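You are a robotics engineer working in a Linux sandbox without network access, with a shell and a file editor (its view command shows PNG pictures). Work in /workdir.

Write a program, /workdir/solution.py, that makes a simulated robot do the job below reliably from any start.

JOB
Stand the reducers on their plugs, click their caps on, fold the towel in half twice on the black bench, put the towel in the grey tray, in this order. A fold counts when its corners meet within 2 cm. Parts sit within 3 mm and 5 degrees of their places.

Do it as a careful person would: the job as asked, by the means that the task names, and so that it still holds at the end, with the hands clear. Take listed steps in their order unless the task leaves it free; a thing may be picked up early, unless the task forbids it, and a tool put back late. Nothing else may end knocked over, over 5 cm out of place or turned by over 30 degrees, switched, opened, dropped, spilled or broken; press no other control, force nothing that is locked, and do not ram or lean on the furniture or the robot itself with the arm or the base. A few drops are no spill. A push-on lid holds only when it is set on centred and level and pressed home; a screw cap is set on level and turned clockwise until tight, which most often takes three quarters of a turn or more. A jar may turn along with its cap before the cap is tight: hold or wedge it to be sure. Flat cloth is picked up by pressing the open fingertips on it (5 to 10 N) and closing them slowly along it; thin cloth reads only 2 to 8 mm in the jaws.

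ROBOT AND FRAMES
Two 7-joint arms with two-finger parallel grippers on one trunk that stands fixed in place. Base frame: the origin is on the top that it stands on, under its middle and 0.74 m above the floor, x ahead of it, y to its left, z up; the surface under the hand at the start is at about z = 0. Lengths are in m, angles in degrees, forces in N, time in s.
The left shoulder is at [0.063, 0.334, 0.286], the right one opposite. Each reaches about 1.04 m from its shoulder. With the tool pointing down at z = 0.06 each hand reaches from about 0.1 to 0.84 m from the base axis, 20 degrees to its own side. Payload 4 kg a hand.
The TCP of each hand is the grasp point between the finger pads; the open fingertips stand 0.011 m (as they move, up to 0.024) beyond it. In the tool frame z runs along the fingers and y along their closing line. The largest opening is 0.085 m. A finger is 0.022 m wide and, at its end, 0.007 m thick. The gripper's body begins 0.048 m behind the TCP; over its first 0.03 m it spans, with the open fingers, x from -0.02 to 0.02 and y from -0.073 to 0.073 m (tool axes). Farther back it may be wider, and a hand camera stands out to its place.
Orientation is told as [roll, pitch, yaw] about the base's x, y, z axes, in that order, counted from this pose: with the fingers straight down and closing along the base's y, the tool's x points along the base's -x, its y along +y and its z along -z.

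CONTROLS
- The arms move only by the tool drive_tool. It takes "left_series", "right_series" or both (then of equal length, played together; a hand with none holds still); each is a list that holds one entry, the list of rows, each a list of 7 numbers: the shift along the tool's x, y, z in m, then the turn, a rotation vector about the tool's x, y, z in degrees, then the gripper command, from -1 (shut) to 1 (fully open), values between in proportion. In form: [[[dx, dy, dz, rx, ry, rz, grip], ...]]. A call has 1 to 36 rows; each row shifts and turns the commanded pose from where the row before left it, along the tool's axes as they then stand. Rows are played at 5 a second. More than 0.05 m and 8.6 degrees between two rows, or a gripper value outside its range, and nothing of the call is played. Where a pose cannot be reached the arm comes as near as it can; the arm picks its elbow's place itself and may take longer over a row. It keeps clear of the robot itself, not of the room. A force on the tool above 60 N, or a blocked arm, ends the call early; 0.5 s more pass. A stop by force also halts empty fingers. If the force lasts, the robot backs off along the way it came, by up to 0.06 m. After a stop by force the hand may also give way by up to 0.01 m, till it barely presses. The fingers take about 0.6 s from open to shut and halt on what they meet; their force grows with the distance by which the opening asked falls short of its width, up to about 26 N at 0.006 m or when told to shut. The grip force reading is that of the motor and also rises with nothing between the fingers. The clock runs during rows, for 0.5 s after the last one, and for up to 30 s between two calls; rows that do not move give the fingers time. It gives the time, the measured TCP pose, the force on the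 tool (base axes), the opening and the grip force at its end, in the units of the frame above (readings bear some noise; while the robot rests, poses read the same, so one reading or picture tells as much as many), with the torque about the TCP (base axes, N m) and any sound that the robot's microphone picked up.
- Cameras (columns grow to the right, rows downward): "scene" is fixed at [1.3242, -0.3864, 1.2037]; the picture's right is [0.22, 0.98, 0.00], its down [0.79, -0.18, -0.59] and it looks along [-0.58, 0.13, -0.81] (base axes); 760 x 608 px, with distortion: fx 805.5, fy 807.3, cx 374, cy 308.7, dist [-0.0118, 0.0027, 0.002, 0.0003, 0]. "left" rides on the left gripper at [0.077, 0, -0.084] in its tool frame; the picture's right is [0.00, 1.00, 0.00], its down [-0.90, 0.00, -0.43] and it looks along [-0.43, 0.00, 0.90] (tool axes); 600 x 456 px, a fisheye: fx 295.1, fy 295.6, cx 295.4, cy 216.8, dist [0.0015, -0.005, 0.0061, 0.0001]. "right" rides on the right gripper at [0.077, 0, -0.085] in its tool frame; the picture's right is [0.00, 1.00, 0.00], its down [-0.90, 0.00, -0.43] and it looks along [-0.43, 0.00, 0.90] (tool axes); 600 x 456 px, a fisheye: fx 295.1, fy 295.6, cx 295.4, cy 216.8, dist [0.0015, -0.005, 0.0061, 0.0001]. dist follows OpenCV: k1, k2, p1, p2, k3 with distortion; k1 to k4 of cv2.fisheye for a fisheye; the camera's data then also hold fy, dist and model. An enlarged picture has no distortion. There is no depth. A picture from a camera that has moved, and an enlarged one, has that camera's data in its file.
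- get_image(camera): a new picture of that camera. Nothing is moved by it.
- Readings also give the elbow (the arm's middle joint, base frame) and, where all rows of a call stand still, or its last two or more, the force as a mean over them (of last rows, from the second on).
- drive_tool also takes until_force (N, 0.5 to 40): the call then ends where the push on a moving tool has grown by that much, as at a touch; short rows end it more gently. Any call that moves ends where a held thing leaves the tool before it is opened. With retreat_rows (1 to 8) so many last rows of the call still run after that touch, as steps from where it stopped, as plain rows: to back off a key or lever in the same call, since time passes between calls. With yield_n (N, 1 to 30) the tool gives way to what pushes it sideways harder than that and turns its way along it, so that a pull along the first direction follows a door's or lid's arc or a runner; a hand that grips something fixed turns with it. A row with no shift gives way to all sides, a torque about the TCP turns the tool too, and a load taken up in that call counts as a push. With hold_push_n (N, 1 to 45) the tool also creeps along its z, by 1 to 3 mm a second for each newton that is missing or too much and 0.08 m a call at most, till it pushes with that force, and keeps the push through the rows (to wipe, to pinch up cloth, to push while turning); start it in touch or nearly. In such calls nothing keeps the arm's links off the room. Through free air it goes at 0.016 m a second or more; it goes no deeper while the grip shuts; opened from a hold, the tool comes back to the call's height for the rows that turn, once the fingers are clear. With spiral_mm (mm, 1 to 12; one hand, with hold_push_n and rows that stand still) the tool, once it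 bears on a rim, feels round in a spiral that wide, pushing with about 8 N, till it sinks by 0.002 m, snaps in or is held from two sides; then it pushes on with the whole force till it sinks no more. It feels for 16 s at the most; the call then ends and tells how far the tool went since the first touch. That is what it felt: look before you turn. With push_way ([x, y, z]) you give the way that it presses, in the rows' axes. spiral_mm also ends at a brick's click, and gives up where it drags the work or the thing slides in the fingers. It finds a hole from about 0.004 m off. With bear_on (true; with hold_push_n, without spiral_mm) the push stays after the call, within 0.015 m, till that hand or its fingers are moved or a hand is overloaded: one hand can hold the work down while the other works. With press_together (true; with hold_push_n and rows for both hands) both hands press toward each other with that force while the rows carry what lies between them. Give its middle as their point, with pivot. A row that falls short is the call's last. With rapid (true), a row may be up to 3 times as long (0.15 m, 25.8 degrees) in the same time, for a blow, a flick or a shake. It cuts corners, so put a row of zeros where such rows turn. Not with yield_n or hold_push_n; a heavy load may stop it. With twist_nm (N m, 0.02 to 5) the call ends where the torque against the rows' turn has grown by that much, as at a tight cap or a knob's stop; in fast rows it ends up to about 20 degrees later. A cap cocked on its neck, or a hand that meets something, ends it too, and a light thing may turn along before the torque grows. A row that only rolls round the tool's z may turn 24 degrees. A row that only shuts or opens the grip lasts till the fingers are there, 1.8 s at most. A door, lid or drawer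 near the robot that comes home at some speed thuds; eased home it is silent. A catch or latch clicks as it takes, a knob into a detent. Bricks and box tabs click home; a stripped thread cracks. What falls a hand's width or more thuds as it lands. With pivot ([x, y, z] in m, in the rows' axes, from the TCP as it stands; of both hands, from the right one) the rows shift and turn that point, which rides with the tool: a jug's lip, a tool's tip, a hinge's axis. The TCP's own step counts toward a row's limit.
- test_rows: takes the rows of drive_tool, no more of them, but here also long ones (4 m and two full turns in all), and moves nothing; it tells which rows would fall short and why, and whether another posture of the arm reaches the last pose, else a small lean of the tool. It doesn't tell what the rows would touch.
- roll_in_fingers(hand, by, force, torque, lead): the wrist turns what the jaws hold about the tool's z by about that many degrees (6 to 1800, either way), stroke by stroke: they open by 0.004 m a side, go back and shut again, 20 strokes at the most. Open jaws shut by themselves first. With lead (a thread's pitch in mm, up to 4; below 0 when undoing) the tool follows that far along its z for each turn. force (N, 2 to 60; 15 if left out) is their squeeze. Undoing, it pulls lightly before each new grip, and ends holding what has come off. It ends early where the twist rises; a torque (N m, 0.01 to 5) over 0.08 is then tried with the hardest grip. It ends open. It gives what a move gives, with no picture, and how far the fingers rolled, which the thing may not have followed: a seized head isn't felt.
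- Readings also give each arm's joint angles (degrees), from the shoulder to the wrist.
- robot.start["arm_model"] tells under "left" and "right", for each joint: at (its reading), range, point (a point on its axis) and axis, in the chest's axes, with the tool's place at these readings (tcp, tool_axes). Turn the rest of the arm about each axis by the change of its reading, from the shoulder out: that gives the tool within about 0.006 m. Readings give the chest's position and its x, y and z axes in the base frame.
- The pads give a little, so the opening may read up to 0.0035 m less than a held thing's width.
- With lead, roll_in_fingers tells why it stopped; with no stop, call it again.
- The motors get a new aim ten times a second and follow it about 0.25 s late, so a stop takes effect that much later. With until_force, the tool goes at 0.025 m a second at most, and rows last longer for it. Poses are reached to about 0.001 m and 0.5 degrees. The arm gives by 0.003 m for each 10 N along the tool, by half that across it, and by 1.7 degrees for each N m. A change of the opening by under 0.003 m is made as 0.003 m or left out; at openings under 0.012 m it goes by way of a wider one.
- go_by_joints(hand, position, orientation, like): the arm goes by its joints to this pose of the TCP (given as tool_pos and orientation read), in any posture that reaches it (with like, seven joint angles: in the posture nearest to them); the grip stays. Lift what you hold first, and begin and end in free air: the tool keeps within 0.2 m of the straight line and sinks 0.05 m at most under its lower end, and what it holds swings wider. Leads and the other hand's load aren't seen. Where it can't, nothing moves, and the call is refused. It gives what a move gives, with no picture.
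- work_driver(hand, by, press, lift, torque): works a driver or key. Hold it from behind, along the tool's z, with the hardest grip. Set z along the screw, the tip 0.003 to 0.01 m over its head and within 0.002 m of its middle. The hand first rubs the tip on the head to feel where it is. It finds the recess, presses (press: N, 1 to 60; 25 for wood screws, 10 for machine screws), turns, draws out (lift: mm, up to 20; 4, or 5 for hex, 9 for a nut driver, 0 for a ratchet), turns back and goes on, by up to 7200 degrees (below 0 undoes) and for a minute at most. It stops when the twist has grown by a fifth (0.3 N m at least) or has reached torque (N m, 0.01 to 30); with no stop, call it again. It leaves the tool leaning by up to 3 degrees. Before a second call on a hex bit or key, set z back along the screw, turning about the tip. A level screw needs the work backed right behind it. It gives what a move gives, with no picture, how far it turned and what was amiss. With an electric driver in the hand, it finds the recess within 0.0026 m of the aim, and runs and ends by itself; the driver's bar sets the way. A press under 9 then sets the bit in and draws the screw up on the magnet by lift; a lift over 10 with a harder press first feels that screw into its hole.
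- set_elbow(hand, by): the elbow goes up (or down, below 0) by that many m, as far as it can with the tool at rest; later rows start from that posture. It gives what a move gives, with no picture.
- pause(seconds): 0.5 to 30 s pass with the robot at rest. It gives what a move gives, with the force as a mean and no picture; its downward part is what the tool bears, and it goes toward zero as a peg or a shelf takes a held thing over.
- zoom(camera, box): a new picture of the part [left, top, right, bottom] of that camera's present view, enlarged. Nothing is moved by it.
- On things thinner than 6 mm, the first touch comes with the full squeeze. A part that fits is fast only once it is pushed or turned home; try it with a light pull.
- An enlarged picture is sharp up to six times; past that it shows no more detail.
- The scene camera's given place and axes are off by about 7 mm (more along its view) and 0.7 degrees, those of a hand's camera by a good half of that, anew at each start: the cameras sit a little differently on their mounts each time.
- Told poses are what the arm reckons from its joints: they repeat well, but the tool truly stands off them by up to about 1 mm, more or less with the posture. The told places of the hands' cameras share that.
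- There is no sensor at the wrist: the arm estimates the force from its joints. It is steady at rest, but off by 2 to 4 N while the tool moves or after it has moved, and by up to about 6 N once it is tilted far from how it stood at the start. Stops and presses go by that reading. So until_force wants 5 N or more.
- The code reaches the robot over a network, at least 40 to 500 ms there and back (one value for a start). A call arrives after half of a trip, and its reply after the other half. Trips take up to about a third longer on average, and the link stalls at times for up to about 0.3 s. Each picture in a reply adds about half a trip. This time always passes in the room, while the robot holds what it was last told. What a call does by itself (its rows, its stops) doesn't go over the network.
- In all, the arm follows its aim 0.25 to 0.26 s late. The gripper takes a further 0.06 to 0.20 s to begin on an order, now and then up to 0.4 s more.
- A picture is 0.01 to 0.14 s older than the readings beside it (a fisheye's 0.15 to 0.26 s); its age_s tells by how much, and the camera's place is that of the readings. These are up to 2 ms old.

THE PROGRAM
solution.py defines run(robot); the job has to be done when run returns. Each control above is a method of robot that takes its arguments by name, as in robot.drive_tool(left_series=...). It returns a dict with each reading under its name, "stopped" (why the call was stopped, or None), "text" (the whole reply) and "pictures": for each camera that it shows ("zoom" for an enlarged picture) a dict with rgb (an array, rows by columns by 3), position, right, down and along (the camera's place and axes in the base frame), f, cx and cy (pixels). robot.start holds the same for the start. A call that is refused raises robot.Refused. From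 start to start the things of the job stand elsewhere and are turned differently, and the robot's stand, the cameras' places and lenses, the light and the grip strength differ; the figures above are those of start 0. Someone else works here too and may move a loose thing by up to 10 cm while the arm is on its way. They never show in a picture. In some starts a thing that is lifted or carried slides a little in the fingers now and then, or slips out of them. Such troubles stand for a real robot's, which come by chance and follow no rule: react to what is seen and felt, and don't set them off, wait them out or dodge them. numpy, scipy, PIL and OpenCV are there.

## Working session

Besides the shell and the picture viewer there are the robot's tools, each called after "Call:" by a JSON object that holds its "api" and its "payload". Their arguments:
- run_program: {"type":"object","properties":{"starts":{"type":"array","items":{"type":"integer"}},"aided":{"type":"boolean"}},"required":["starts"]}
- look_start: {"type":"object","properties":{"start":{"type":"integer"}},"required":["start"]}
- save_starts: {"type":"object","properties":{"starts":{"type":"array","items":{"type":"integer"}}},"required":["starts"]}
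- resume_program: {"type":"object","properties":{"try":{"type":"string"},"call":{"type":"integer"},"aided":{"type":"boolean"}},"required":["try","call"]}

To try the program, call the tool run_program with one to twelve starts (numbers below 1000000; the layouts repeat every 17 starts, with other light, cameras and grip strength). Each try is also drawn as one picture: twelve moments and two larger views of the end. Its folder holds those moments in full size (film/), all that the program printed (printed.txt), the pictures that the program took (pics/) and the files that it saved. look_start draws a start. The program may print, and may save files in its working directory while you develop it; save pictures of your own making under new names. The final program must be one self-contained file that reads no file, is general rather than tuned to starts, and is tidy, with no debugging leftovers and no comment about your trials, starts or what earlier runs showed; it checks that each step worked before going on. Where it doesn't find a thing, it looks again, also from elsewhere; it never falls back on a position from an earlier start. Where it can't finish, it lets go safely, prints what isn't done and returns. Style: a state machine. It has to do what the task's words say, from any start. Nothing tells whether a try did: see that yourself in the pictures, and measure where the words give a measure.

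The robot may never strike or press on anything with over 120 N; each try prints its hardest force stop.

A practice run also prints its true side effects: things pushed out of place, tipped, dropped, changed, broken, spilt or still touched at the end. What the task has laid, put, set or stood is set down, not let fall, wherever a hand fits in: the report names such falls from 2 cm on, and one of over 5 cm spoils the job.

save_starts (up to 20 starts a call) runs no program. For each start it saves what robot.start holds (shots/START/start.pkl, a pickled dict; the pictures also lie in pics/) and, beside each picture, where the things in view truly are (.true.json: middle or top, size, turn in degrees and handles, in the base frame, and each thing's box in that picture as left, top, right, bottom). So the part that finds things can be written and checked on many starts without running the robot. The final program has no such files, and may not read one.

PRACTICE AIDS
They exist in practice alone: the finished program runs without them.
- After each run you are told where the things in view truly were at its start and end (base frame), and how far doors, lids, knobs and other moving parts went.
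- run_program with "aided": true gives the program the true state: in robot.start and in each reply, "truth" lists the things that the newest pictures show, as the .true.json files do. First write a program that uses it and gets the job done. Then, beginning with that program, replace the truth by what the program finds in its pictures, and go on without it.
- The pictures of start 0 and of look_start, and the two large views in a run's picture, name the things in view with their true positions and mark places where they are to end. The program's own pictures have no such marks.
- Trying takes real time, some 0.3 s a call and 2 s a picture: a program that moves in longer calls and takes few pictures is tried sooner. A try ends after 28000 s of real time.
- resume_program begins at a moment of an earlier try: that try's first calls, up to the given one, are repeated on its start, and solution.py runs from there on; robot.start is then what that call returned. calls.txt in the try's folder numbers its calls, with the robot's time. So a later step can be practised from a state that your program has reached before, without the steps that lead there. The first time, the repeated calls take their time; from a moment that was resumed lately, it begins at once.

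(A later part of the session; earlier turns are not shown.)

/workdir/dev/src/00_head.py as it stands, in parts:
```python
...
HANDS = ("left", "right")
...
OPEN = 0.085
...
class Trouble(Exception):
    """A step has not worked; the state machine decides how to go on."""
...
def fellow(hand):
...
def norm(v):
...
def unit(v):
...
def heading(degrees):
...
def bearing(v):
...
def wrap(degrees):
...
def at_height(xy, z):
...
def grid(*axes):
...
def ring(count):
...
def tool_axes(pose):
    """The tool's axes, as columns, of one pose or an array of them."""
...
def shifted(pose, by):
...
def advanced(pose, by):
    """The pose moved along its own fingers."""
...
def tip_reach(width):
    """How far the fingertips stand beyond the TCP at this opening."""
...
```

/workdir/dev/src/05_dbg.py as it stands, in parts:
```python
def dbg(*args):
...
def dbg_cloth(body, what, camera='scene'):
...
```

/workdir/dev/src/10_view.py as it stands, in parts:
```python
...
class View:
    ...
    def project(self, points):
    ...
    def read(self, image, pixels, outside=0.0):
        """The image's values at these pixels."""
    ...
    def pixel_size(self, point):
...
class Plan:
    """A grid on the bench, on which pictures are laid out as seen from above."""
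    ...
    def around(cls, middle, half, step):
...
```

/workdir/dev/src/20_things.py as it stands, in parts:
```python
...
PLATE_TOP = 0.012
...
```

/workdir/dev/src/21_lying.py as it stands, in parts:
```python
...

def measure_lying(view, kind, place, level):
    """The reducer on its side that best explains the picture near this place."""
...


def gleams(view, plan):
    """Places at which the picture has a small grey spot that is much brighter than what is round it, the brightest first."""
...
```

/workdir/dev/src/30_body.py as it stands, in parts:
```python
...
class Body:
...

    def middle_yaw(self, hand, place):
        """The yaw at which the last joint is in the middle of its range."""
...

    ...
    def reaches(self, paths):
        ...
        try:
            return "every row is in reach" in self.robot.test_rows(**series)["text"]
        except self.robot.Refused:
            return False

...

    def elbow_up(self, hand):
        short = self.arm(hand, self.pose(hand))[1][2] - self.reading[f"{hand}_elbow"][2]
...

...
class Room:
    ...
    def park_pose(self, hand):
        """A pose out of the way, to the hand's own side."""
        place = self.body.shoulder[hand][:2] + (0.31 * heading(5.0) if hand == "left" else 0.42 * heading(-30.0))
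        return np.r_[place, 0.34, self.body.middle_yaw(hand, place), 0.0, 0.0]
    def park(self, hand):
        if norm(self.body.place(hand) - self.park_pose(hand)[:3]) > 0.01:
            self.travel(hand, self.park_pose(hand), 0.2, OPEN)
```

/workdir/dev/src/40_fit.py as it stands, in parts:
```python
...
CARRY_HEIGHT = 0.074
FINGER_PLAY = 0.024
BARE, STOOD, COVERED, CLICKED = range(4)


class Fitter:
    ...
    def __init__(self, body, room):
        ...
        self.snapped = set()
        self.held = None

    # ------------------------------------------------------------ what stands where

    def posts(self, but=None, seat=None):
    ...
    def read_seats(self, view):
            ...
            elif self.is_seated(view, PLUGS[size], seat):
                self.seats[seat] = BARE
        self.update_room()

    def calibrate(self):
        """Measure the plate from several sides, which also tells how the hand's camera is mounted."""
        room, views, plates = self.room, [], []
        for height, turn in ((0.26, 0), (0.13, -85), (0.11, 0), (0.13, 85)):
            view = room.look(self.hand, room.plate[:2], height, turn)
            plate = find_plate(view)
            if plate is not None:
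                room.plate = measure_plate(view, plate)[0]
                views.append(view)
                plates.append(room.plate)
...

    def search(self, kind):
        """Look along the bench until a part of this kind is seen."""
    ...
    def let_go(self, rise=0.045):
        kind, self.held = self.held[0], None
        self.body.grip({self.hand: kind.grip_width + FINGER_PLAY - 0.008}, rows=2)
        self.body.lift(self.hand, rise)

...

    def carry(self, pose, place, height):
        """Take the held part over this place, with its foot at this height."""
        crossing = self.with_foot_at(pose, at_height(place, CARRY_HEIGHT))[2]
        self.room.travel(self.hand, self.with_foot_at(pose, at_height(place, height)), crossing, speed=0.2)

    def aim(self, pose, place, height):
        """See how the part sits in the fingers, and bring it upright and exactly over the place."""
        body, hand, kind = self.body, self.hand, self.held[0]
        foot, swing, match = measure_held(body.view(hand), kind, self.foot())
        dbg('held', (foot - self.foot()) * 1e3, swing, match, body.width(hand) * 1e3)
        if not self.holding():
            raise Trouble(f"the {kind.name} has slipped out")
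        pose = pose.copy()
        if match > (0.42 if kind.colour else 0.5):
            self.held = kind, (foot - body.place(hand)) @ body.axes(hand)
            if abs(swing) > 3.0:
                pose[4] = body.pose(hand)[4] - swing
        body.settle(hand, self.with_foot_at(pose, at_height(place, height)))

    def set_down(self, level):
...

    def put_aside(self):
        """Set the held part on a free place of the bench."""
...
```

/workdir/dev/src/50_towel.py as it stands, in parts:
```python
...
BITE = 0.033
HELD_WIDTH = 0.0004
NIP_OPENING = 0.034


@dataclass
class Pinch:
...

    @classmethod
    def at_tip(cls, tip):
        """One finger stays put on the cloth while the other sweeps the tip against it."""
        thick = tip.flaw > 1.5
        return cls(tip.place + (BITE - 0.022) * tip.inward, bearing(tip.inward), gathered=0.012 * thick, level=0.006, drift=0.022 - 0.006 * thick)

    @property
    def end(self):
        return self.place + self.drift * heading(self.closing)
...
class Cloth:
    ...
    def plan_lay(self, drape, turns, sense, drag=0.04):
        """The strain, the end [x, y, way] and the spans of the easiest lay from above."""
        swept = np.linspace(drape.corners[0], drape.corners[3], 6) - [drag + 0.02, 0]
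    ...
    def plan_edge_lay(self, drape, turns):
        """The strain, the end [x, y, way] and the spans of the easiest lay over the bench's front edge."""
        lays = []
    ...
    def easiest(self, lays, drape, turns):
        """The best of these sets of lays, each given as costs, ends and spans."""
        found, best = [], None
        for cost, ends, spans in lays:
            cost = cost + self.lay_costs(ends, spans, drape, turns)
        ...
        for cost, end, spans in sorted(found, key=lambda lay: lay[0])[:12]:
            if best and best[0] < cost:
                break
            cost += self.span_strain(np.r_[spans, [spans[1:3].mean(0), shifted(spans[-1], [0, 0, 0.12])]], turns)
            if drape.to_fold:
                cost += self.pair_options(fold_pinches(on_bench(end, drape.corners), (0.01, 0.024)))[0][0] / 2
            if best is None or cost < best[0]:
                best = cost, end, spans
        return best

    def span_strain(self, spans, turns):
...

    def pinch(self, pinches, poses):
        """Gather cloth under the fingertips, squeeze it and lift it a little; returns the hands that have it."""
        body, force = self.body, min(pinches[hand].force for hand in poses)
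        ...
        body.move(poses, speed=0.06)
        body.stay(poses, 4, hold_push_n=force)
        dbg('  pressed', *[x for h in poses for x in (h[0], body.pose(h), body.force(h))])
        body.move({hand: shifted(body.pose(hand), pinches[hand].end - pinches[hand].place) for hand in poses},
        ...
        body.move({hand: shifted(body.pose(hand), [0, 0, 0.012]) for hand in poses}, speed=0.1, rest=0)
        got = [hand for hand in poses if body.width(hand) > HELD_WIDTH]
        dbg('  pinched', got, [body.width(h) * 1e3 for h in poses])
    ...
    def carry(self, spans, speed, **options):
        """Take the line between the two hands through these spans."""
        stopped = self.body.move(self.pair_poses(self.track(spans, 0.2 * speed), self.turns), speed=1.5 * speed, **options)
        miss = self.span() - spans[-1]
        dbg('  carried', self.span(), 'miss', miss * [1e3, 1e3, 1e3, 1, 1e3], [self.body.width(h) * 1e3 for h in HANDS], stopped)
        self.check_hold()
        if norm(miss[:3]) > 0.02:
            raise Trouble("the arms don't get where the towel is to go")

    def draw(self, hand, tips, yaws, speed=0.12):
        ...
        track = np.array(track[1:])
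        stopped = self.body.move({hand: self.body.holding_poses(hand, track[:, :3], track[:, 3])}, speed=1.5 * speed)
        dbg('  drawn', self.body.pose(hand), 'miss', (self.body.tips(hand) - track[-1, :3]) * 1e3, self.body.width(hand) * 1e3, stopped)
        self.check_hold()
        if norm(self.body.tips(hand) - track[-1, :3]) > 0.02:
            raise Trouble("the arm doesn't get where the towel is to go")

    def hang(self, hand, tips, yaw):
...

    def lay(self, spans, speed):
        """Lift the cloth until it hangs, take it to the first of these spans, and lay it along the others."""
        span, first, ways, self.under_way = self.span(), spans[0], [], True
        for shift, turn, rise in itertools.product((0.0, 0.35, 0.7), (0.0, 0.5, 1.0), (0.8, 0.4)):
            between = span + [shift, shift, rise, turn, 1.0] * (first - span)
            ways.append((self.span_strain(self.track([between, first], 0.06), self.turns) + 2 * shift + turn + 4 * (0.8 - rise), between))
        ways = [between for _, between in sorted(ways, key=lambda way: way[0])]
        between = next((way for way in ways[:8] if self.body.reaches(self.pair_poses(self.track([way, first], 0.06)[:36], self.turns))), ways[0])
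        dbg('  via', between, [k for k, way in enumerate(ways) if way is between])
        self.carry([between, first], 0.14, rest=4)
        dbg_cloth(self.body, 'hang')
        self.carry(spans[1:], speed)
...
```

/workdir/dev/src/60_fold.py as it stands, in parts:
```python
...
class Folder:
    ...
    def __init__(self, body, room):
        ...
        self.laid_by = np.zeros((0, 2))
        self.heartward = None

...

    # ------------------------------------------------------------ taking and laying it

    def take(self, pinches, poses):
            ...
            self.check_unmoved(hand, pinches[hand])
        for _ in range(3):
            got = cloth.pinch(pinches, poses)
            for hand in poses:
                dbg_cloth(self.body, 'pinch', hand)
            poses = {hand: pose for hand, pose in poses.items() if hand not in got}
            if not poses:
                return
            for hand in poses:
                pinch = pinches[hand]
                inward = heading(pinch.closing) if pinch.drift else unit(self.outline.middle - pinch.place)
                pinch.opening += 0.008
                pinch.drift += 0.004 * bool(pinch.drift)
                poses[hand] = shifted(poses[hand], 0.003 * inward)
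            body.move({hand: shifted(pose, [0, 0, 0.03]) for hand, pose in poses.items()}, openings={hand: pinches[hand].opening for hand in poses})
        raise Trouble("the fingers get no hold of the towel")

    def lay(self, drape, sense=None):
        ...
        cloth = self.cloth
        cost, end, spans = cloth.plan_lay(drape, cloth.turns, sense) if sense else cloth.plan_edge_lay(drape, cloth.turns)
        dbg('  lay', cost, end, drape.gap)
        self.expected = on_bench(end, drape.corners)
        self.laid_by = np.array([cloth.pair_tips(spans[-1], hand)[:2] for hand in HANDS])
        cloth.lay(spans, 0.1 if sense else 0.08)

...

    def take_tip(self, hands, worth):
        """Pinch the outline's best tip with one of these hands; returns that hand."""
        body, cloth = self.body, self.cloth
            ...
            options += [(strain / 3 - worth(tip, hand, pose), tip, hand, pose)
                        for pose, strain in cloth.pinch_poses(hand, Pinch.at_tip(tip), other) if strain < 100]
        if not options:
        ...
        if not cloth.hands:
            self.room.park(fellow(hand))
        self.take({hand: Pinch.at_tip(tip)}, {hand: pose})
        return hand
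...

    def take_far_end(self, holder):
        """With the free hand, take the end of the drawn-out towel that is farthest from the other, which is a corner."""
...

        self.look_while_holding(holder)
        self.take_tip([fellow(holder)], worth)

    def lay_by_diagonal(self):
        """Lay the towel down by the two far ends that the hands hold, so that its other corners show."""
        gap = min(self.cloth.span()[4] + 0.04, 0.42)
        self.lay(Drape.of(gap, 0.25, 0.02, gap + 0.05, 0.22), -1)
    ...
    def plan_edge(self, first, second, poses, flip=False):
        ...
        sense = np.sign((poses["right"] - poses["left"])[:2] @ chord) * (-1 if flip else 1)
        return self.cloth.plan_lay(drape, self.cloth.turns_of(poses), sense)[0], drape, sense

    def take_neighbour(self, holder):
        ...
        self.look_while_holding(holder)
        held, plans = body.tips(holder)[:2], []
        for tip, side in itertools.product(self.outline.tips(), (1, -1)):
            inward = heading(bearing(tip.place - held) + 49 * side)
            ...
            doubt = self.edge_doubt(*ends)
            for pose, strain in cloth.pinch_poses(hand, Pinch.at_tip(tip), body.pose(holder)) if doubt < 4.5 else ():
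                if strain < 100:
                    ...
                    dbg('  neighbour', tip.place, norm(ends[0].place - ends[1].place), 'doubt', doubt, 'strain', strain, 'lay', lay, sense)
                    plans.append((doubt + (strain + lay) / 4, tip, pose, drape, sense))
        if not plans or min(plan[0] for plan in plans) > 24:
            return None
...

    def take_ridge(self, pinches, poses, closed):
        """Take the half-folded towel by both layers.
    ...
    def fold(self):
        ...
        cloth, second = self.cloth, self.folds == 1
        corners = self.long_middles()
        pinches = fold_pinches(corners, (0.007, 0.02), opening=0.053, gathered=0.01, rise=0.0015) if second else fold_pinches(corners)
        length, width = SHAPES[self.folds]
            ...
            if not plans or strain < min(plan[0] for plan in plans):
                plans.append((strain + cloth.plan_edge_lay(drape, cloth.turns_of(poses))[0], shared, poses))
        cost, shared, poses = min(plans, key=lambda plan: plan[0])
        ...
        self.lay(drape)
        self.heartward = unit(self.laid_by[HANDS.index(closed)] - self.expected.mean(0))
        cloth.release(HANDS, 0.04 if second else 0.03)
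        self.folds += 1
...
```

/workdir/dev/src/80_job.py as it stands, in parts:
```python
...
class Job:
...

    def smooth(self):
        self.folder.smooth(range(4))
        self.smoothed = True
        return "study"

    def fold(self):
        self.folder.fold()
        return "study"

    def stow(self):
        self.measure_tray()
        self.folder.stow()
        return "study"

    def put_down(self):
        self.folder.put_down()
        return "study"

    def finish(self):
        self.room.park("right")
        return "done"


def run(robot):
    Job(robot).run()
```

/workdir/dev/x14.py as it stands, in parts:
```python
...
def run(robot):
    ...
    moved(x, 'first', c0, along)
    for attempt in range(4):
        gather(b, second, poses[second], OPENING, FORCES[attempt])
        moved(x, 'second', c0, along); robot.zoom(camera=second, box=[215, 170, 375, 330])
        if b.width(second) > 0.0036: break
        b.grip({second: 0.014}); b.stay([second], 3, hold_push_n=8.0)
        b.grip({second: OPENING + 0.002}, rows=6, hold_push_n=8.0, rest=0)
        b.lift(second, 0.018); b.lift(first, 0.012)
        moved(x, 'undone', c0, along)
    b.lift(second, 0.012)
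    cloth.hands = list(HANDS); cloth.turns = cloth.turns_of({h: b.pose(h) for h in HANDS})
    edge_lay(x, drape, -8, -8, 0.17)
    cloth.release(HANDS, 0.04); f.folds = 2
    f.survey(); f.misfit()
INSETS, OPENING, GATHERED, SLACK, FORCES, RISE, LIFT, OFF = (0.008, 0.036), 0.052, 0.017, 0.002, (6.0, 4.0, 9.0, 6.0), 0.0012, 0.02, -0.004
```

View /workdir/view/t.png

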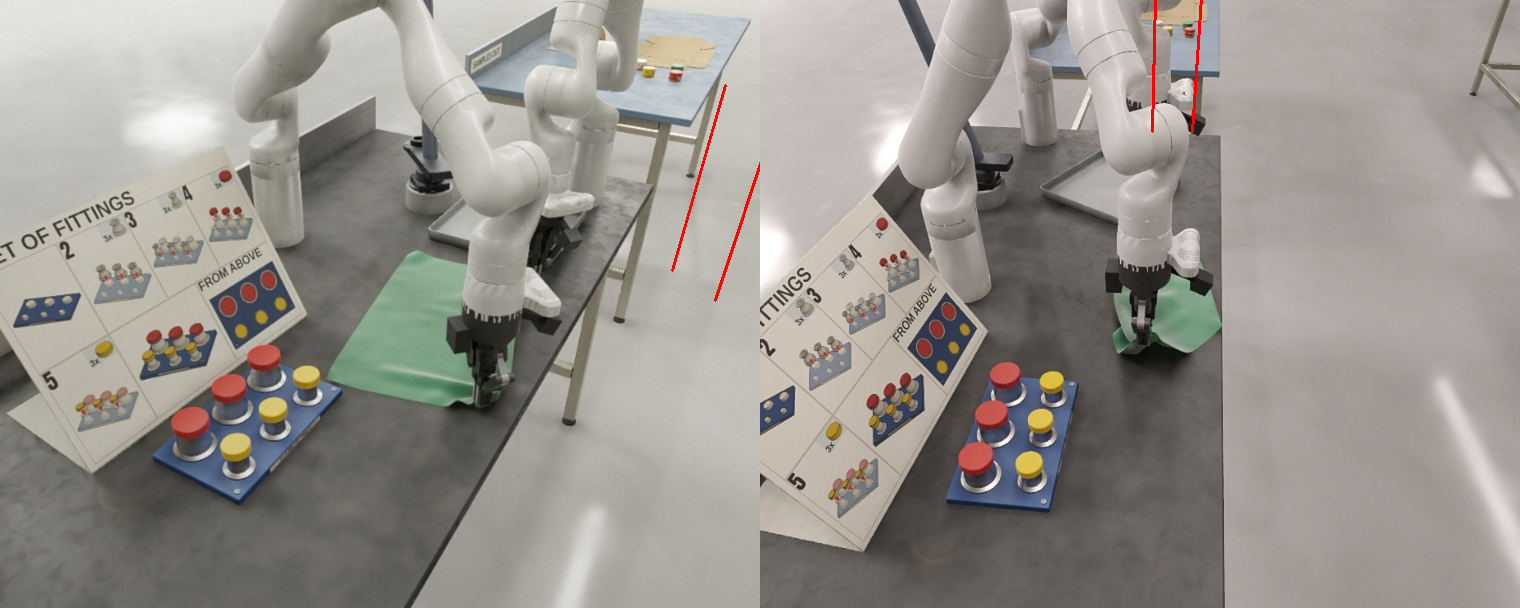

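```bash
cd /workdir/dev/src; python3 - <<'E'
import re
def sub(f,a,b,n=1):
    s=open(f).read(); assert s.count(a)>=1,(f,a); assert n!=1 or s.count(a)==1,(f,a,s.count(a)); open(f,'w').write(s.replace(a,b))
# ---- body
sub('30_body.py','''        try:
            return "every row is in reach" in self.robot.test_rows(**series)["text"]
''','''        try:
            text = self.robot.test_rows(**series)["text"]
            dbg('  unreachable', text[:400].replace('\\n', ' ')) if "every row is in reach" not in text else 0
            return "every row is in reach" in text
''')
sub('30_body.py','''        for _ in range(3):
            path = self.way(hand, goal, height, max(opening, body.width(hand)))
            stopped = body.move({hand: path}, speed=speed, openings={hand: opening}, rest=2)
            miss = body.pose(hand) - goal
            if norm(miss[:3]) < 0.006 and norm(miss[3:]) < 3.0:
                return
            if stopped and "left the tool" in stopped:
                raise Trouble("the load has left the fingers")
            dbg('  short', hand, miss, stopped, body.reading['text'][:300])
            body.elbow_up(hand)
            for stuck in (fellow(hand), hand):
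                if stuck == hand or body.width(stuck) > 0.02:
                    self.ease(stuck)
''','''        for attempt in range(4):
            path = self.way(hand, goal, height + 0.04 * attempt, max(opening, body.width(hand)))
            stopped = body.move({hand: path}, speed=speed, openings={hand: opening}, rest=2)
            if body.is_at(hand, goal):
                return
            if stopped and "left the tool" in stopped:
                raise Trouble("the load has left the fingers")
            dbg('  short', hand, body.pose(hand) - goal, stopped, dbg_why(body))
            for each in HANDS:
                body.elbow_up(each)
            for stuck in (fellow(hand), hand) if attempt else ():
                if stuck == hand or body.width(stuck) > 0.02:
                    self.ease(stuck)
''')
sub('30_body.py','''    def middle_yaw(self, hand, place):''','''    def is_at(self, hand, pose):
        miss = self.pose(hand) - pose
        return norm(miss[:3]) < 0.006 and norm(miss[3:]) < 3.0

    def middle_yaw(self, hand, place):''')
sub('30_body.py','''(0.31 * heading(5.0) if hand == "left" else 0.42 * heading(-30.0))''','''0.42 * heading(5.0 if hand == "left" else -30.0)''')
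sub('30_body.py','''            self.travel(hand, self.park_pose(hand), 0.2, OPEN)
''','''            self.travel(hand, self.park_pose(hand), 0.2, OPEN)
            dbg('  parked', hand, self.body.reading[hand + '_joint angles'])
            self.body.elbow_up(hand)
''')
sub('30_body.py','''    def elbow_up(self, hand):''','''    def bear_down(self, hands, force):
        """Press along the fingers until every hand bears on the bench with about this force."""
        for _ in range(4):
            self.stay(hands, 4, hold_push_n=force)
            if min(self.force(hand)[2] for hand in hands) > 0.7 * force:
                break

    def elbow_up(self, hand):''')
open('05_dbg.py','a').write('''
def dbg_why(body):
    r = body.reading
    return [r[h + '_joint angles'] for h in HANDS], ' | '.join(l for l in r['text'].split('\\n') if not l.startswith(('left_', 'right_', 'time', 'chest')))[:400]
def dbg_corner(folder, what):
    body, room = folder.body, folder.room
    q = folder.outline.quadrangle()[0]; k = ((q - q.mean(0)) @ folder.heartward).argmin(); c = q[k]
    room.look_over('right', c + 0.04 * ring(4))
    v = body.view('right'); p = v.project(at_height(c + 0.02 * unit(q.mean(0) - c), 0.008)); r = 0.06 / v.pixel_size(at_height(c, 0.0))
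    z = body.robot.zoom(camera='right', box=[int(p[0] - r), int(p[1] - 0.76 * r), int(p[0] + r), int(p[1] + 0.76 * r)])
    _Z[0] += 1; cv2.imwrite('corner_%02d.png' % _Z[0], z['pictures']['zoom']['rgb'][..., ::-1])
    dbg_cloth(body, 'corner %d %s' % (_Z[0], what))
_Z = [0]
''')
# ---- towel
sub('50_towel.py','''gathered=0.012 * thick, level=0.006,''','''gathered=0.012 * thick, level=0.004,''')
sub('50_towel.py','''        body.stay(poses, 4, hold_push_n=force)
''','''        body.bear_down(poses, force)
''')
sub('50_towel.py','''    def pinch(self, pinches, poses):
        """Gather cloth under the fingertips, squeeze it and lift it a little; returns the hands that have it."""''','''    def pinch(self, pinches, poses, least):
        """Gather cloth under the fingertips, squeeze it and lift it a little; returns the hands that have at least this much."""''')
sub('50_towel.py','''        got = [hand for hand in poses if body.width(hand) > HELD_WIDTH]''','''        got = [hand for hand in poses if body.width(hand) > least]''')
sub('50_towel.py','''HELD_WIDTH = 0.0004
''','''HELD_WIDTH = 0.0004
FIRM_WIDTH = 0.0013
''')
sub('50_towel.py','''        stopped = self.body.move(self.pair_poses(self.track(spans, 0.2 * speed), self.turns), speed=1.5 * speed, **options)
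        miss = self.span() - spans[-1]
        dbg('  carried', self.span(), 'miss', miss * [1e3, 1e3, 1e3, 1, 1e3], [self.body.width(h) * 1e3 for h in HANDS], stopped)
        self.check_hold()
        if norm(miss[:3]) > 0.02:
            raise Trouble("the arms don't get where the towel is to go")
''','''        track = self.track(spans, 0.2 * speed)
        self.follow(self.pair_poses(track, self.turns), speed, **options)
        dbg('  carried', self.span(), 'miss', (self.span() - spans[-1]) * [1e3, 1e3, 1e3, 1, 1e3], [self.body.width(h) * 1e3 for h in HANDS])

    def follow(self, paths, speed, **options):
        """Take the hands that hold the cloth along these paths, and go on from where they are if they stop short."""
        body = self.body
        for _ in range(3):
            stopped = body.move(paths, speed=1.5 * speed, **options)
            self.check_hold()
            misses = np.max([norm((path - body.pose(hand)) * [1, 1, 1, 0.001, 0.001, 0.001]) for hand, path in paths.items()], 0)
            if misses[-1] < 0.02:
                return
            dbg('  stuck', misses.argmin(), len(misses), misses.min(), stopped, dbg_why(body))
            paths = {hand: path[min(misses.argmin() + 1, len(path) - 1):] for hand, path in paths.items()}
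            for hand in paths:
                body.elbow_up(hand)
        raise Trouble("the arms don't get where the towel is to go")
''')
sub('50_towel.py','''        stopped = self.body.move({hand: self.body.holding_poses(hand, track[:, :3], track[:, 3])}, speed=1.5 * speed)
        dbg('  drawn', self.body.pose(hand), 'miss', (self.body.tips(hand) - track[-1, :3]) * 1e3, self.body.width(hand) * 1e3, stopped)
        self.check_hold()
        if norm(self.body.tips(hand) - track[-1, :3]) > 0.02:
            raise Trouble("the arm doesn't get where the towel is to go")
''','''        self.follow({hand: self.body.holding_poses(hand, track[:, :3], track[:, 3])}, speed)
        dbg('  drawn', self.body.pose(hand), 'miss', (self.body.tips(hand) - track[-1, :3]) * 1e3, self.body.width(hand) * 1e3)
''')
# lays: several candidates, the first that the arms can do
sub('50_towel.py','''        """The strain, the end [x, y, way] and the spans of the easiest lay from above."""''','''        """Lays from above, the easiest first: their strain, their end [x, y, way] and their spans."""''')
sub('50_towel.py','''        """The strain, the end [x, y, way] and the spans of the easiest lay over the bench's front edge."""''','''        """Lays over the bench's front edge, the easiest first."""''')
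sub('50_towel.py','''        """The best of these sets of lays, each given as costs, ends and spans."""
        found, best = [], None
''','''        """The best lays of these sets, each given as costs, ends and spans."""
        found, best = [], []
''')
sub('50_towel.py','''            if best and best[0] < cost:
                break
''','''            if len(best) > 2 and min(lay[0] for lay in best) < cost:
                break
''')
sub('50_towel.py','''fold_pinches(on_bench(end, drape.corners), (0.01, 0.024)))[0][0] / 2
            if best is None or cost < best[0]:
                best = cost, end, spans
        return best
''','''fold_pinches(on_bench(end, drape.corners), RIDGE_INSETS))[0][0] / 2
            best.append((cost, end, spans))
        return sorted(best, key=lambda lay: lay[0])
''')
sub('50_towel.py','''NIP_OPENING = 0.034
''','''NIP_OPENING = 0.034
RIDGE_INSETS = (0.007, 0.02)
''')
sub('50_towel.py','''    def lay(self, spans, speed):
        """Lift the cloth until it hangs, take it to the first of these spans, and lay it along the others."""
        span, first, ways, self.under_way = self.span(), spans[0], [], True
        for shift, turn, rise in itertools.product((0.0, 0.35, 0.7), (0.0, 0.5, 1.0), (0.8, 0.4)):
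            between = span + [shift, shift, rise, turn, 1.0] * (first - span)
            ways.append((self.span_strain(self.track([between, first], 0.06), self.turns) + 2 * shift + turn + 4 * (0.8 - rise), between))
        ways = [between for _, between in sorted(ways, key=lambda way: way[0])]
        between = next((way for way in ways[:8] if self.body.reaches(self.pair_poses(self.track([way, first], 0.06)[:36], self.turns))), ways[0])
        dbg('  via', between, [k for k, way in enumerate(ways) if way is between])
        self.carry([between, first], 0.14, rest=4)
''','''    def way_to(self, spans):
        """A span by way of which the arms can take the cloth to these, or None."""
        span, ways = self.span(), []
        for shift, turn, rise in itertools.product((0.0, 0.35, 0.7), (0.0, 0.5, 1.0), (0.8, 0.4)):
            between = span + [shift, shift, rise, turn, 1.0] * (spans[0] - span)
            ways.append((self.span_strain(self.track([between, spans[0]], 0.06), self.turns) + 2 * shift + turn + 4 * (0.8 - rise), between))
        for _, between in sorted(ways, key=lambda way: way[0])[:6]:
            if self.body.reaches(self.pair_poses(self.track([between, *spans], 0.075)[:36], self.turns)):
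                return between
        return None

    def lay(self, between, spans, speed):
        """Lift the cloth until it hangs, take it to the first of these spans, and lay it along the others."""
        self.under_way = True
        dbg('  via', between)
        self.carry([between, spans[0]], 0.14, rest=4)
''')
# ---- folder
sub('60_fold.py','''        cost, end, spans = cloth.plan_lay(drape, cloth.turns, sense) if sense else cloth.plan_edge_lay(drape, cloth.turns)
        dbg('  lay', cost, end, drape.gap)
''','''        lays = cloth.plan_lay(drape, cloth.turns, sense) if sense else cloth.plan_edge_lay(drape, cloth.turns)
        for cost, end, spans in lays[:4]:
            between = cloth.way_to(spans)
            dbg('  lay', cost, end, drape.gap, between is not None)
            if between is not None:
                break
        else:
            _, end, spans = lays[0]
            between = cloth.span() + [0.0, 0.0, 0.8, 0.0, 1.0] * (spans[0] - cloth.span())
''')
sub('60_fold.py','''        cloth.lay(spans, 0.1 if sense else 0.08)''','''        cloth.lay(between, spans, 0.1 if sense else 0.08)''')
sub('60_fold.py','''cloth.turns_of(poses), sense)[0], drape, sense''','''cloth.turns_of(poses), sense)[0][0], drape, sense''')
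sub('60_fold.py','''cloth.turns_of(poses))[0], shared, poses))''','''cloth.turns_of(poses))[0][0], shared, poses))''')
sub('60_fold.py','''fold_pinches(corners, (0.007, 0.02), opening''','''fold_pinches(corners, RIDGE_INSETS, opening''')
sub('60_fold.py','''        for _ in range(3):
            got = cloth.pinch(pinches, poses)
''','''        for least in (FIRM_WIDTH, FIRM_WIDTH, HELD_WIDTH):
            got = cloth.pinch(pinches, poses, least)
''')
sub('60_fold.py','''                pinch.opening += 0.008
''','''                pinch.opening += 0.008
                pinch.force += 2.0
''')
sub('60_fold.py','''                poses[hand] = shifted(poses[hand], 0.003 * inward)
''','''                poses[hand] = shifted(poses[hand], 0.003 * inward)
            body.grip({hand: 0.03 for hand in poses}, rest=0)
''')
sub('60_fold.py','''self.cloth.span()[4] + 0.04, 0.42)''','''self.cloth.span()[4] + 0.025, 0.42)''')
sub('60_fold.py','''        self.look_while_holding(holder)
        held, plans = body.tips(holder)[:2], []
''','''        held, plans = body.tips(holder)[:2], []
''')
sub('60_fold.py','''body.pose(holder)) if doubt < 4.5 else ():''','''body.pose(holder)) if doubt < 8.5 else ():''')
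sub('60_fold.py','''plans.append((doubt + (strain + lay) / 4, tip,''','''plans.append((1.5 * doubt + (strain + lay) / 4, tip,''')
sub('60_fold.py','''min(plan[0] for plan in plans) > 24:''','''min(plan[0] for plan in plans) > 30:''')
sub('60_fold.py','''    def take_tip(self, hands, worth):
        """Pinch the outline's best tip with one of these hands; returns that hand."""''','''    def take_tip(self, hands, worth, pinch_at=Pinch.at_tip):
        """Pinch the outline's best tip with one of these hands; returns that hand."""''')
sub('60_fold.py','''cloth.pinch_poses(hand, Pinch.at_tip(tip), other) if strain < 100]''','''cloth.pinch_poses(hand, pinch_at(tip), other) if strain < 100]''')
sub('60_fold.py','''            self.room.park(fellow(hand))
        self.take({hand: Pinch.at_tip(tip)}, {hand: pose})''','''            self.room.park(fellow(hand))
        self.take({hand: pinch_at(tip)}, {hand: pose})''')
sub('60_fold.py','''    def take_far_end(self, holder):''','''    def take_top_corner(self):
        """Take a badly folded towel by an open corner of its top layer; returns the hand that has it."""
        return self.take_tip(HANDS, lambda tip, hand, pose: (self.outline.middle - tip.place) @ self.heartward / 0.01, Pinch.on_top)

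    def take_far_end(self, holder):''')
sub('50_towel.py','''    @property
    def end(self):''','''    @classmethod
    def on_top(cls, tip):
        """Both fingers stand on the cloth, and so take its top layer alone."""
        return cls(tip.place + 0.04 * tip.inward, bearing(tip.inward), opening=0.04)

    @property
    def end(self):''')
E
grep -n "def smooth" -A22 60_fold.py | head -5
```

```text
241:    def smooth(self, which):
242-        """Stroke these corners of the towel outward, just over the cloth, and press them flat."""
243-        body, room, strokes = self.body, self.room, []
244-        corners, level = self.long_middles(), 0.002 + 0.002 * 2 ** self.folds
245-        for k in which:
```

```bash
cd /workdir/dev/src; python3 - <<'E'
def sub(f,a,b,n=1):
    s=open(f).read(); assert s.count(a)==1,(f,a,s.count(a)); open(f,'w').write(s.replace(a,b))
def cut(f,a,b,new):
    s=open(f).read(); i=s.index(a); j=s.index(b,i) if b else len(s); open(f,'w').write(s[:i]+new+s[j:])
cut('60_fold.py','    def smooth(self, which):','    def take_ridge','''    def smooth(self):
        """Press the towel's own corners flat; those of the spread towel are first stroked outward, just over the cloth."""
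        body, room, strokes = self.body, self.room, []
        corners, level = self.corners(), 0.004 + 0.006 * self.folds + 0.004 * self.in_tray()
        for k in (range(4), (2, 3), [(corners @ self.heartward).argmin()])[self.folds]:
            inward = unit(unit(corners[k - 1] - corners[k]) + unit(corners[(k + 1) % 4] - corners[k]))
            press = Pinch(corners[k] + (0.01 + 0.003 * self.folds) * inward, bearing(inward), opening=0.0, level=level)
            options = [(strain, hand, pose) for hand in HANDS for pose, strain in self.cloth.pinch_poses(hand, press, room.park_pose(fellow(hand)))]
            strain, hand, pose = min(options, key=lambda option: option[0] + 10 * (option[1] == "left"))
            dbg('  stroke', k, hand, strain, pose)
            if strain < 100:
                strokes.append((hand, shifted(pose, (0.0 if self.folds else 0.055) * inward), pose))
        for hand, start, end in sorted(strokes, key=lambda stroke: stroke[0], reverse=True):
            room.park(fellow(hand))
            room.travel(hand, shifted(start, [0, 0, 0.03]), 0.07, 0.0)
            body.move({hand: [start, end]}, speed=0.06, rest=0)
            body.push_down(hand, 10.0, 6)
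            body.lift(hand, 0.04)
        dbg_cloth(body, 'smoothed')

    def corners(self):
        """The outline's corners, so ordered that the first side is the long one nearest to the folds."""
        corners = self.outline.quadrangle()[0]
        return np.roll(corners, 2 * int((corners[2] - corners[0] + corners[3] - corners[1]) @ self.heartward > 0), 0)

''')
sub('60_fold.py','corners = self.long_middles()\n        pinches','corners = self.corners()\n        pinches')
sub('60_fold.py','self.heartward = None','self.heartward = np.zeros(2)')
sub('60_fold.py','''        self.heartward = unit(self.laid_by[HANDS.index(closed)] - self.expected.mean(0))
''','''        self.heartward = unit((self.laid_by[HANDS.index(closed)] if second else self.laid_by.mean(0)) - self.expected.mean(0))
''')
# ---- fitter
sub('40_fit.py','''        self.held = None

    # ------------------------------------------------------------ what''','''        self.held = None
        self.fallen = None

    # ------------------------------------------------------------ what''')
sub('40_fit.py','''                self.seats[seat] = BARE
        self.update_room()
''','''                self.seats[seat] = BARE
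        self.loose = [part for part in self.loose if not part.level]
        self.loose += [part for part in find_parts(view, Plan.around(self.room.plate, 0.14, 0.0015), PLATE_TOP)
                       if self.level_at(part.place) and self.off_seats(part.place, 0.025) and not self.behind_plate(view, part)]
        self.update_room()

    def level_at(self, place):
        return PLATE_TOP * np.all(np.abs(in_frame(self.room.plate, place)) < PLATE_HALF)

    def off_seats(self, place, by):
        return all(norm(seat_place(self.room.plate, seat) - place) > by for seat in range(len(SEATS)))
''')
cut('40_fit.py','    def search(self, kind):','    # ------------------------------------------------------------ taking','''    def spot_fallen(self, view, kind, middle):
        """Look closely at the gleams round this place that nothing known accounts for, until one is a reducer on its side."""
        room = self.room
        places = [place for place in gleams(view, Plan.around(middle, 0.25, 0.002))
                  if all(norm(part.place - place) > 0.035 for part in self.loose) and self.off_seats(place, 0.028)
                  and (room.clearance(place) > 0.01 or self.level_at(place)) and in_frame(room.plate, place)[1] < BENCH_FRONT]
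        guesses = [measure_lying([view], kind, place, self.level_at(place)) for place in places[:6]]
        dbg('  gleams', [(g.place, g.score) for g in guesses])
        for guess in sorted(guesses, key=lambda part: 0.3 * norm(part.place - middle[:2]) - part.score)[:3]:
            if guess.score > 0.22 and self.fallen is None:
                views = [room.look(self.hand, guess.place, 0.1, turn) for turn in (-70, 0, 70)]
                self.note(views[1], guess.place, 0.12)
                part = measure_lying(views, kind, guess.place, guess.level)
                dbg('  lying?', part.place, part.toward, part.score)
                if part.score > 0.3 and all(norm(other.place - part.place) > 0.03 for other in self.loose):
                    self.fallen = part

    def search(self, kind):
        """Look along the bench until a part of this kind is seen, standing or on its side."""
        room, views = self.room, []
        for spot in ((0.0, 0.14), (-0.25, 0.12), (0.2, 0.12), (-0.45, 0.12), (-0.3, -0.05), (0.3, 0.0)):
            place = on_bench(room.plate, spot)
            views.append((room.look(self.hand, place, 0.2), place))
            self.note(*views[-1], 0.35)
            if self.count(kind):
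                return
        self.note(self.body.view("scene"), room.plate, 0.7)
        self.read_seats(room.look(self.hand, room.plate[:2], 0.16))
        for view, place in views:
            if not (self.count(kind) or self.fallen or kind.colour):
                self.spot_fallen(view, kind, place)
        if not (self.count(kind) or self.fallen):
            raise Trouble(f"no {kind.name} is to be seen")

    def count(self, kind):
        return sum(part.kind == kind for part in self.loose)

    def missing(self, kind):
        """Whether fewer parts of this kind are known than the plate has seats for."""
        fitted = [state > (STOOD if kind.colour else BARE) for state, (size, _) in zip(self.seats, SEATS) if size == kind.size]
        return self.count(kind) + sum(fitted) < len(fitted)

''')
cut('40_fit.py','    def carry(self, pose, place, height):','    def aim(','''    def carry(self, pose, place, height):
        """Take the held part over this place, with its foot at this height, and no higher on the way than it has to be."""
        body, room, hand = self.body, self.room, self.hand
        count = 2 + int(norm(place - self.foot()[:2]) / 0.035)
        feet = np.linspace(self.foot()[:2], place, count)
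        tops = np.where(norm(feet[:, None] - room.posts[:, :2]) < room.posts[:, 2] + 0.055, room.posts[:, 3], 0.0).max(1)
        heights = np.max(np.maximum(tops + 0.015, 0.022) - norm(feet[:, None] - feet), 1)
        goal = self.with_foot_at(pose, at_height(place, height))
        path = [self.with_foot_at(*step) for step in zip(np.linspace(body.pose(hand), pose, count), at_height(feet, heights))]
        gap, slack = room.gaps(hand, path, body.width(hand))
        dbg('  carry', heights * 1e3, gap.min(), slack.min())
        if gap.min() > 0.006 and slack.min() > 0.0 and (room.clearance(feet) > 0.04)[~np.any(norm(feet[:, None] - room.plate[:2]) < 0.19, 1)].all():
            body.move({hand: path + [goal]}, speed=0.2, rest=2)
            if not self.holding():
                raise Trouble(f"the {self.held[0].name} has slipped out")
        if not body.is_at(hand, goal):
            room.travel(hand, goal, self.with_foot_at(pose, at_height(place, CARRY_HEIGHT))[2], speed=0.2)

''')
cut('40_fit.py','    def put_aside(self):',None,'''    # ------------------------------------------------------------ setting things right

    def free_pose(self, poses):
        """The strain, and which of these poses and which free place near by suit best to set the held part down."""
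        room, kind, here = self.room, self.held[0], poses[0, :2]
        places = on_bench(room.plate, grid(np.arange(-0.4, 0.3, 0.025), np.arange(-0.05, 0.2, 0.025)).reshape(-1, 2))
        places = places[np.all(norm(places[:, None] - room.posts[:, :2]) - room.posts[:, 2] > 0.055, 1) & (room.clearance(places) > 0.05)]
        best = np.inf, 0, None
        for place in places[np.argsort(norm(places - here))[:24]]:
            low = np.array([self.with_foot_at(pose, at_height(place, 0.0)) for pose in poses])
            strain = room.strain(self.hand, low, kind.grip_width + FINGER_PLAY) + 10 * norm(place - here) + np.abs(poses[:, 3] - poses[0, 3]) / 90
            best = min(best, (strain.min(), strain.argmin(), place), key=lambda option: option[0])
        return best

    def put_aside(self):
        """Set the held part on a free place of the bench."""
        kind, pose = self.held[0], self.body.pose(self.hand)
        place = self.free_pose(pose[None])[2]
        self.carry(pose, place, 0.02)
        self.set_down(0.0)
        self.let_go()
        self.loose.append(Part(kind, place))
        self.update_room()

    def stand_up(self):
        """Take the fallen reducer by its narrow flange with the hand leaning over it, turn it up and let it settle on its foot."""
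        body, room, hand, part = self.body, self.room, self.hand, self.fallen
        kind, width, self.fallen = part.kind, part.kind.grip_width + FINGER_PLAY, None
        foot, axes = lying_frame(part)
        flange, best = foot + axes[:, 2] * (kind.height - 0.002), None
        for sense, lean in itertools.product((1, -1), (54, 46, 38, 30, 20)):
            middle = body.middle_yaw(hand, flange)
            take = advanced([*flange, middle + wrap(part.toward + 90 - 90 * sense - middle), sense * lean, 0.0], 0.008)
            take[2] = max(take[2], part.level + 0.004 + 0.011 * np.sin(np.radians(lean)))
            take = advanced(take, -tip_reach(kind.grip_width))
            strain = room.strain(hand, take, width) + abs(lean - 46) / 8
            self.held = kind, (foot - take[:3]) @ tool_axes(take)
            for tilt in (12, 24) if best is None or strain < best[0] else ():
                stands = take + np.outer([0, -30, 30, -60, 60, -90, 90, -130, 130, -180, 180], [0, 0, 0, 1, 0, 0])
                stands[:, 4] -= sense * (np.degrees(np.arccos(axes[2, 2])) - tilt)
                cost, index, place = self.free_pose(stands)
                cost += strain + tilt / 6 + (abs(stands[0, 4]) / 35) ** 2
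                if best is None or cost < best[0]:
                    best = cost, take, stands[index], place, self.held
        cost, take, stand, place, self.held = best
        dbg('  stand up', cost, take, stand, place)
        if cost > 100:
            raise Trouble(f"there is no way to take the fallen {kind.name}")
        room.travel(hand, shifted(take, [0, 0, 0.06]), 0.12, width)
        body.lower(hand, take[2], 12.0, speed=0.025)
        body.grip({hand: kind.grip_width - 0.012}, rows=3, rest=2)
        dbg('  gripped', body.width(hand) * 1e3, body.pose(hand) - take)
        if self.holding():
            room.travel(hand, self.with_foot_at(stand, at_height(place, 0.03)), 0.13, speed=0.12)
            self.set_down(0.0)
        body.grip({hand: width}, rows=4)
        self.let_go(0.06)
''')
sub('40_fit.py','''        kind, self.held = self.held[0], None
        self.body.grip({self.hand: kind.grip_width + FINGER_PLAY - 0.008}, rows=2)
''','''        kind, self.held = self.held[0], None
        self.body.grip({self.hand: kind.grip_width + FINGER_PLAY - 0.008}, rows=2)
''')
sub('40_fit.py','''        body.grip({hand: width}, rows=4)
        self.let_go(0.06)
''','''        self.held = None
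        body.grip({hand: width}, rows=3, rest=3)
        body.lift(hand, 0.06)
''')
sub('40_fit.py','FINGER_PLAY = 0.024\n','FINGER_PLAY = 0.024\nBENCH_FRONT = 0.3\n')
cut('21_lying.py','def measure_lying','def gleams','''def measure_lying(views, kind, place, level):
    """The reducer on its side that best explains these pictures near this place."""
    fields = []
    for view in views:
        image = cv2.GaussianBlur(view.colours["bright"], (0, 0), 0.6)
        slopes = np.stack([cv2.Sobel(image, cv2.CV_32F, dx, dy, scale=0.125) for dx, dy in ((1, 0), (0, 1))], -1)
        fields.append(np.moveaxis(heading(2 * bearing(slopes)), -1, 0) * view.clear * norm(slopes) / (norm(slopes) + 0.02))
    best = Part(kind, place, -1.0, level, 0.0)
    for reach, step, turns in ((0.021, 0.0014, np.arange(0.0, 360.0, 8.0)), (0.003, 0.0006, np.arange(-8.0, 8.1, 2.0))):
        middle, places = best.place, best.place + grid(*[np.arange(-reach, reach + 1e-6, step)] * 2).reshape(-1, 2)
        for toward in best.toward + turns:
            scores = 0.0
            for view, field_pair in zip(views, fields):
                pixels, normals = lying_strokes(view, Part(kind, middle, 0.0, level, toward))
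                shifts = view.project(at_height(places, level + 0.02)) - view.project(at_height(middle, level + 0.02))
                for image, weights in zip(field_pair, heading(2 * bearing(normals)).T):
                    scores += view.read(image, pixels + shifts[:, None]) @ weights / (len(pixels) * len(views))
            if scores.max() > best.score:
                best = Part(kind, places[scores.argmax()], float(scores.max()), level, toward)
    return best


''')
E
grep -h "^brink" ../../runs/082*/dbg.txt | head -3;  python3 - <<'E'
import glob,numpy as np
exec(open('/workdir/dev/lib.py').read())
for R in sorted(glob.glob('/workdir/runs/082_*')):
    for l in open(R+'/dbg.txt'):
        if l.startswith('STATE'):
            s=eval(l[6:]); print(R[-3:], round(in_frame(np.array(s['brink']),np.array(s['plate']))[1],3), round(wrap(s['plate'][2]-s['brink'][2]-180),1), end='; ')
E
```

```text
brink [0.622 0.016 495.0] 0.912
brink [0.655 -0.019 495.3] 0.913
brink [0.552 -0.359 449.7] 0.927
102 0.3 -0.2; 103 0.301 0.0; 104 0.299 0.0; 105 0.301 0.0; 106 0.301 0.0; 107 0.299 0.0; 108 0.3 0.0; 109 0.301 0.0; 110 0.302 0.0; 111 0.301 0.0; 112 0.301 0.0; 113 0.301 0.0; 
```

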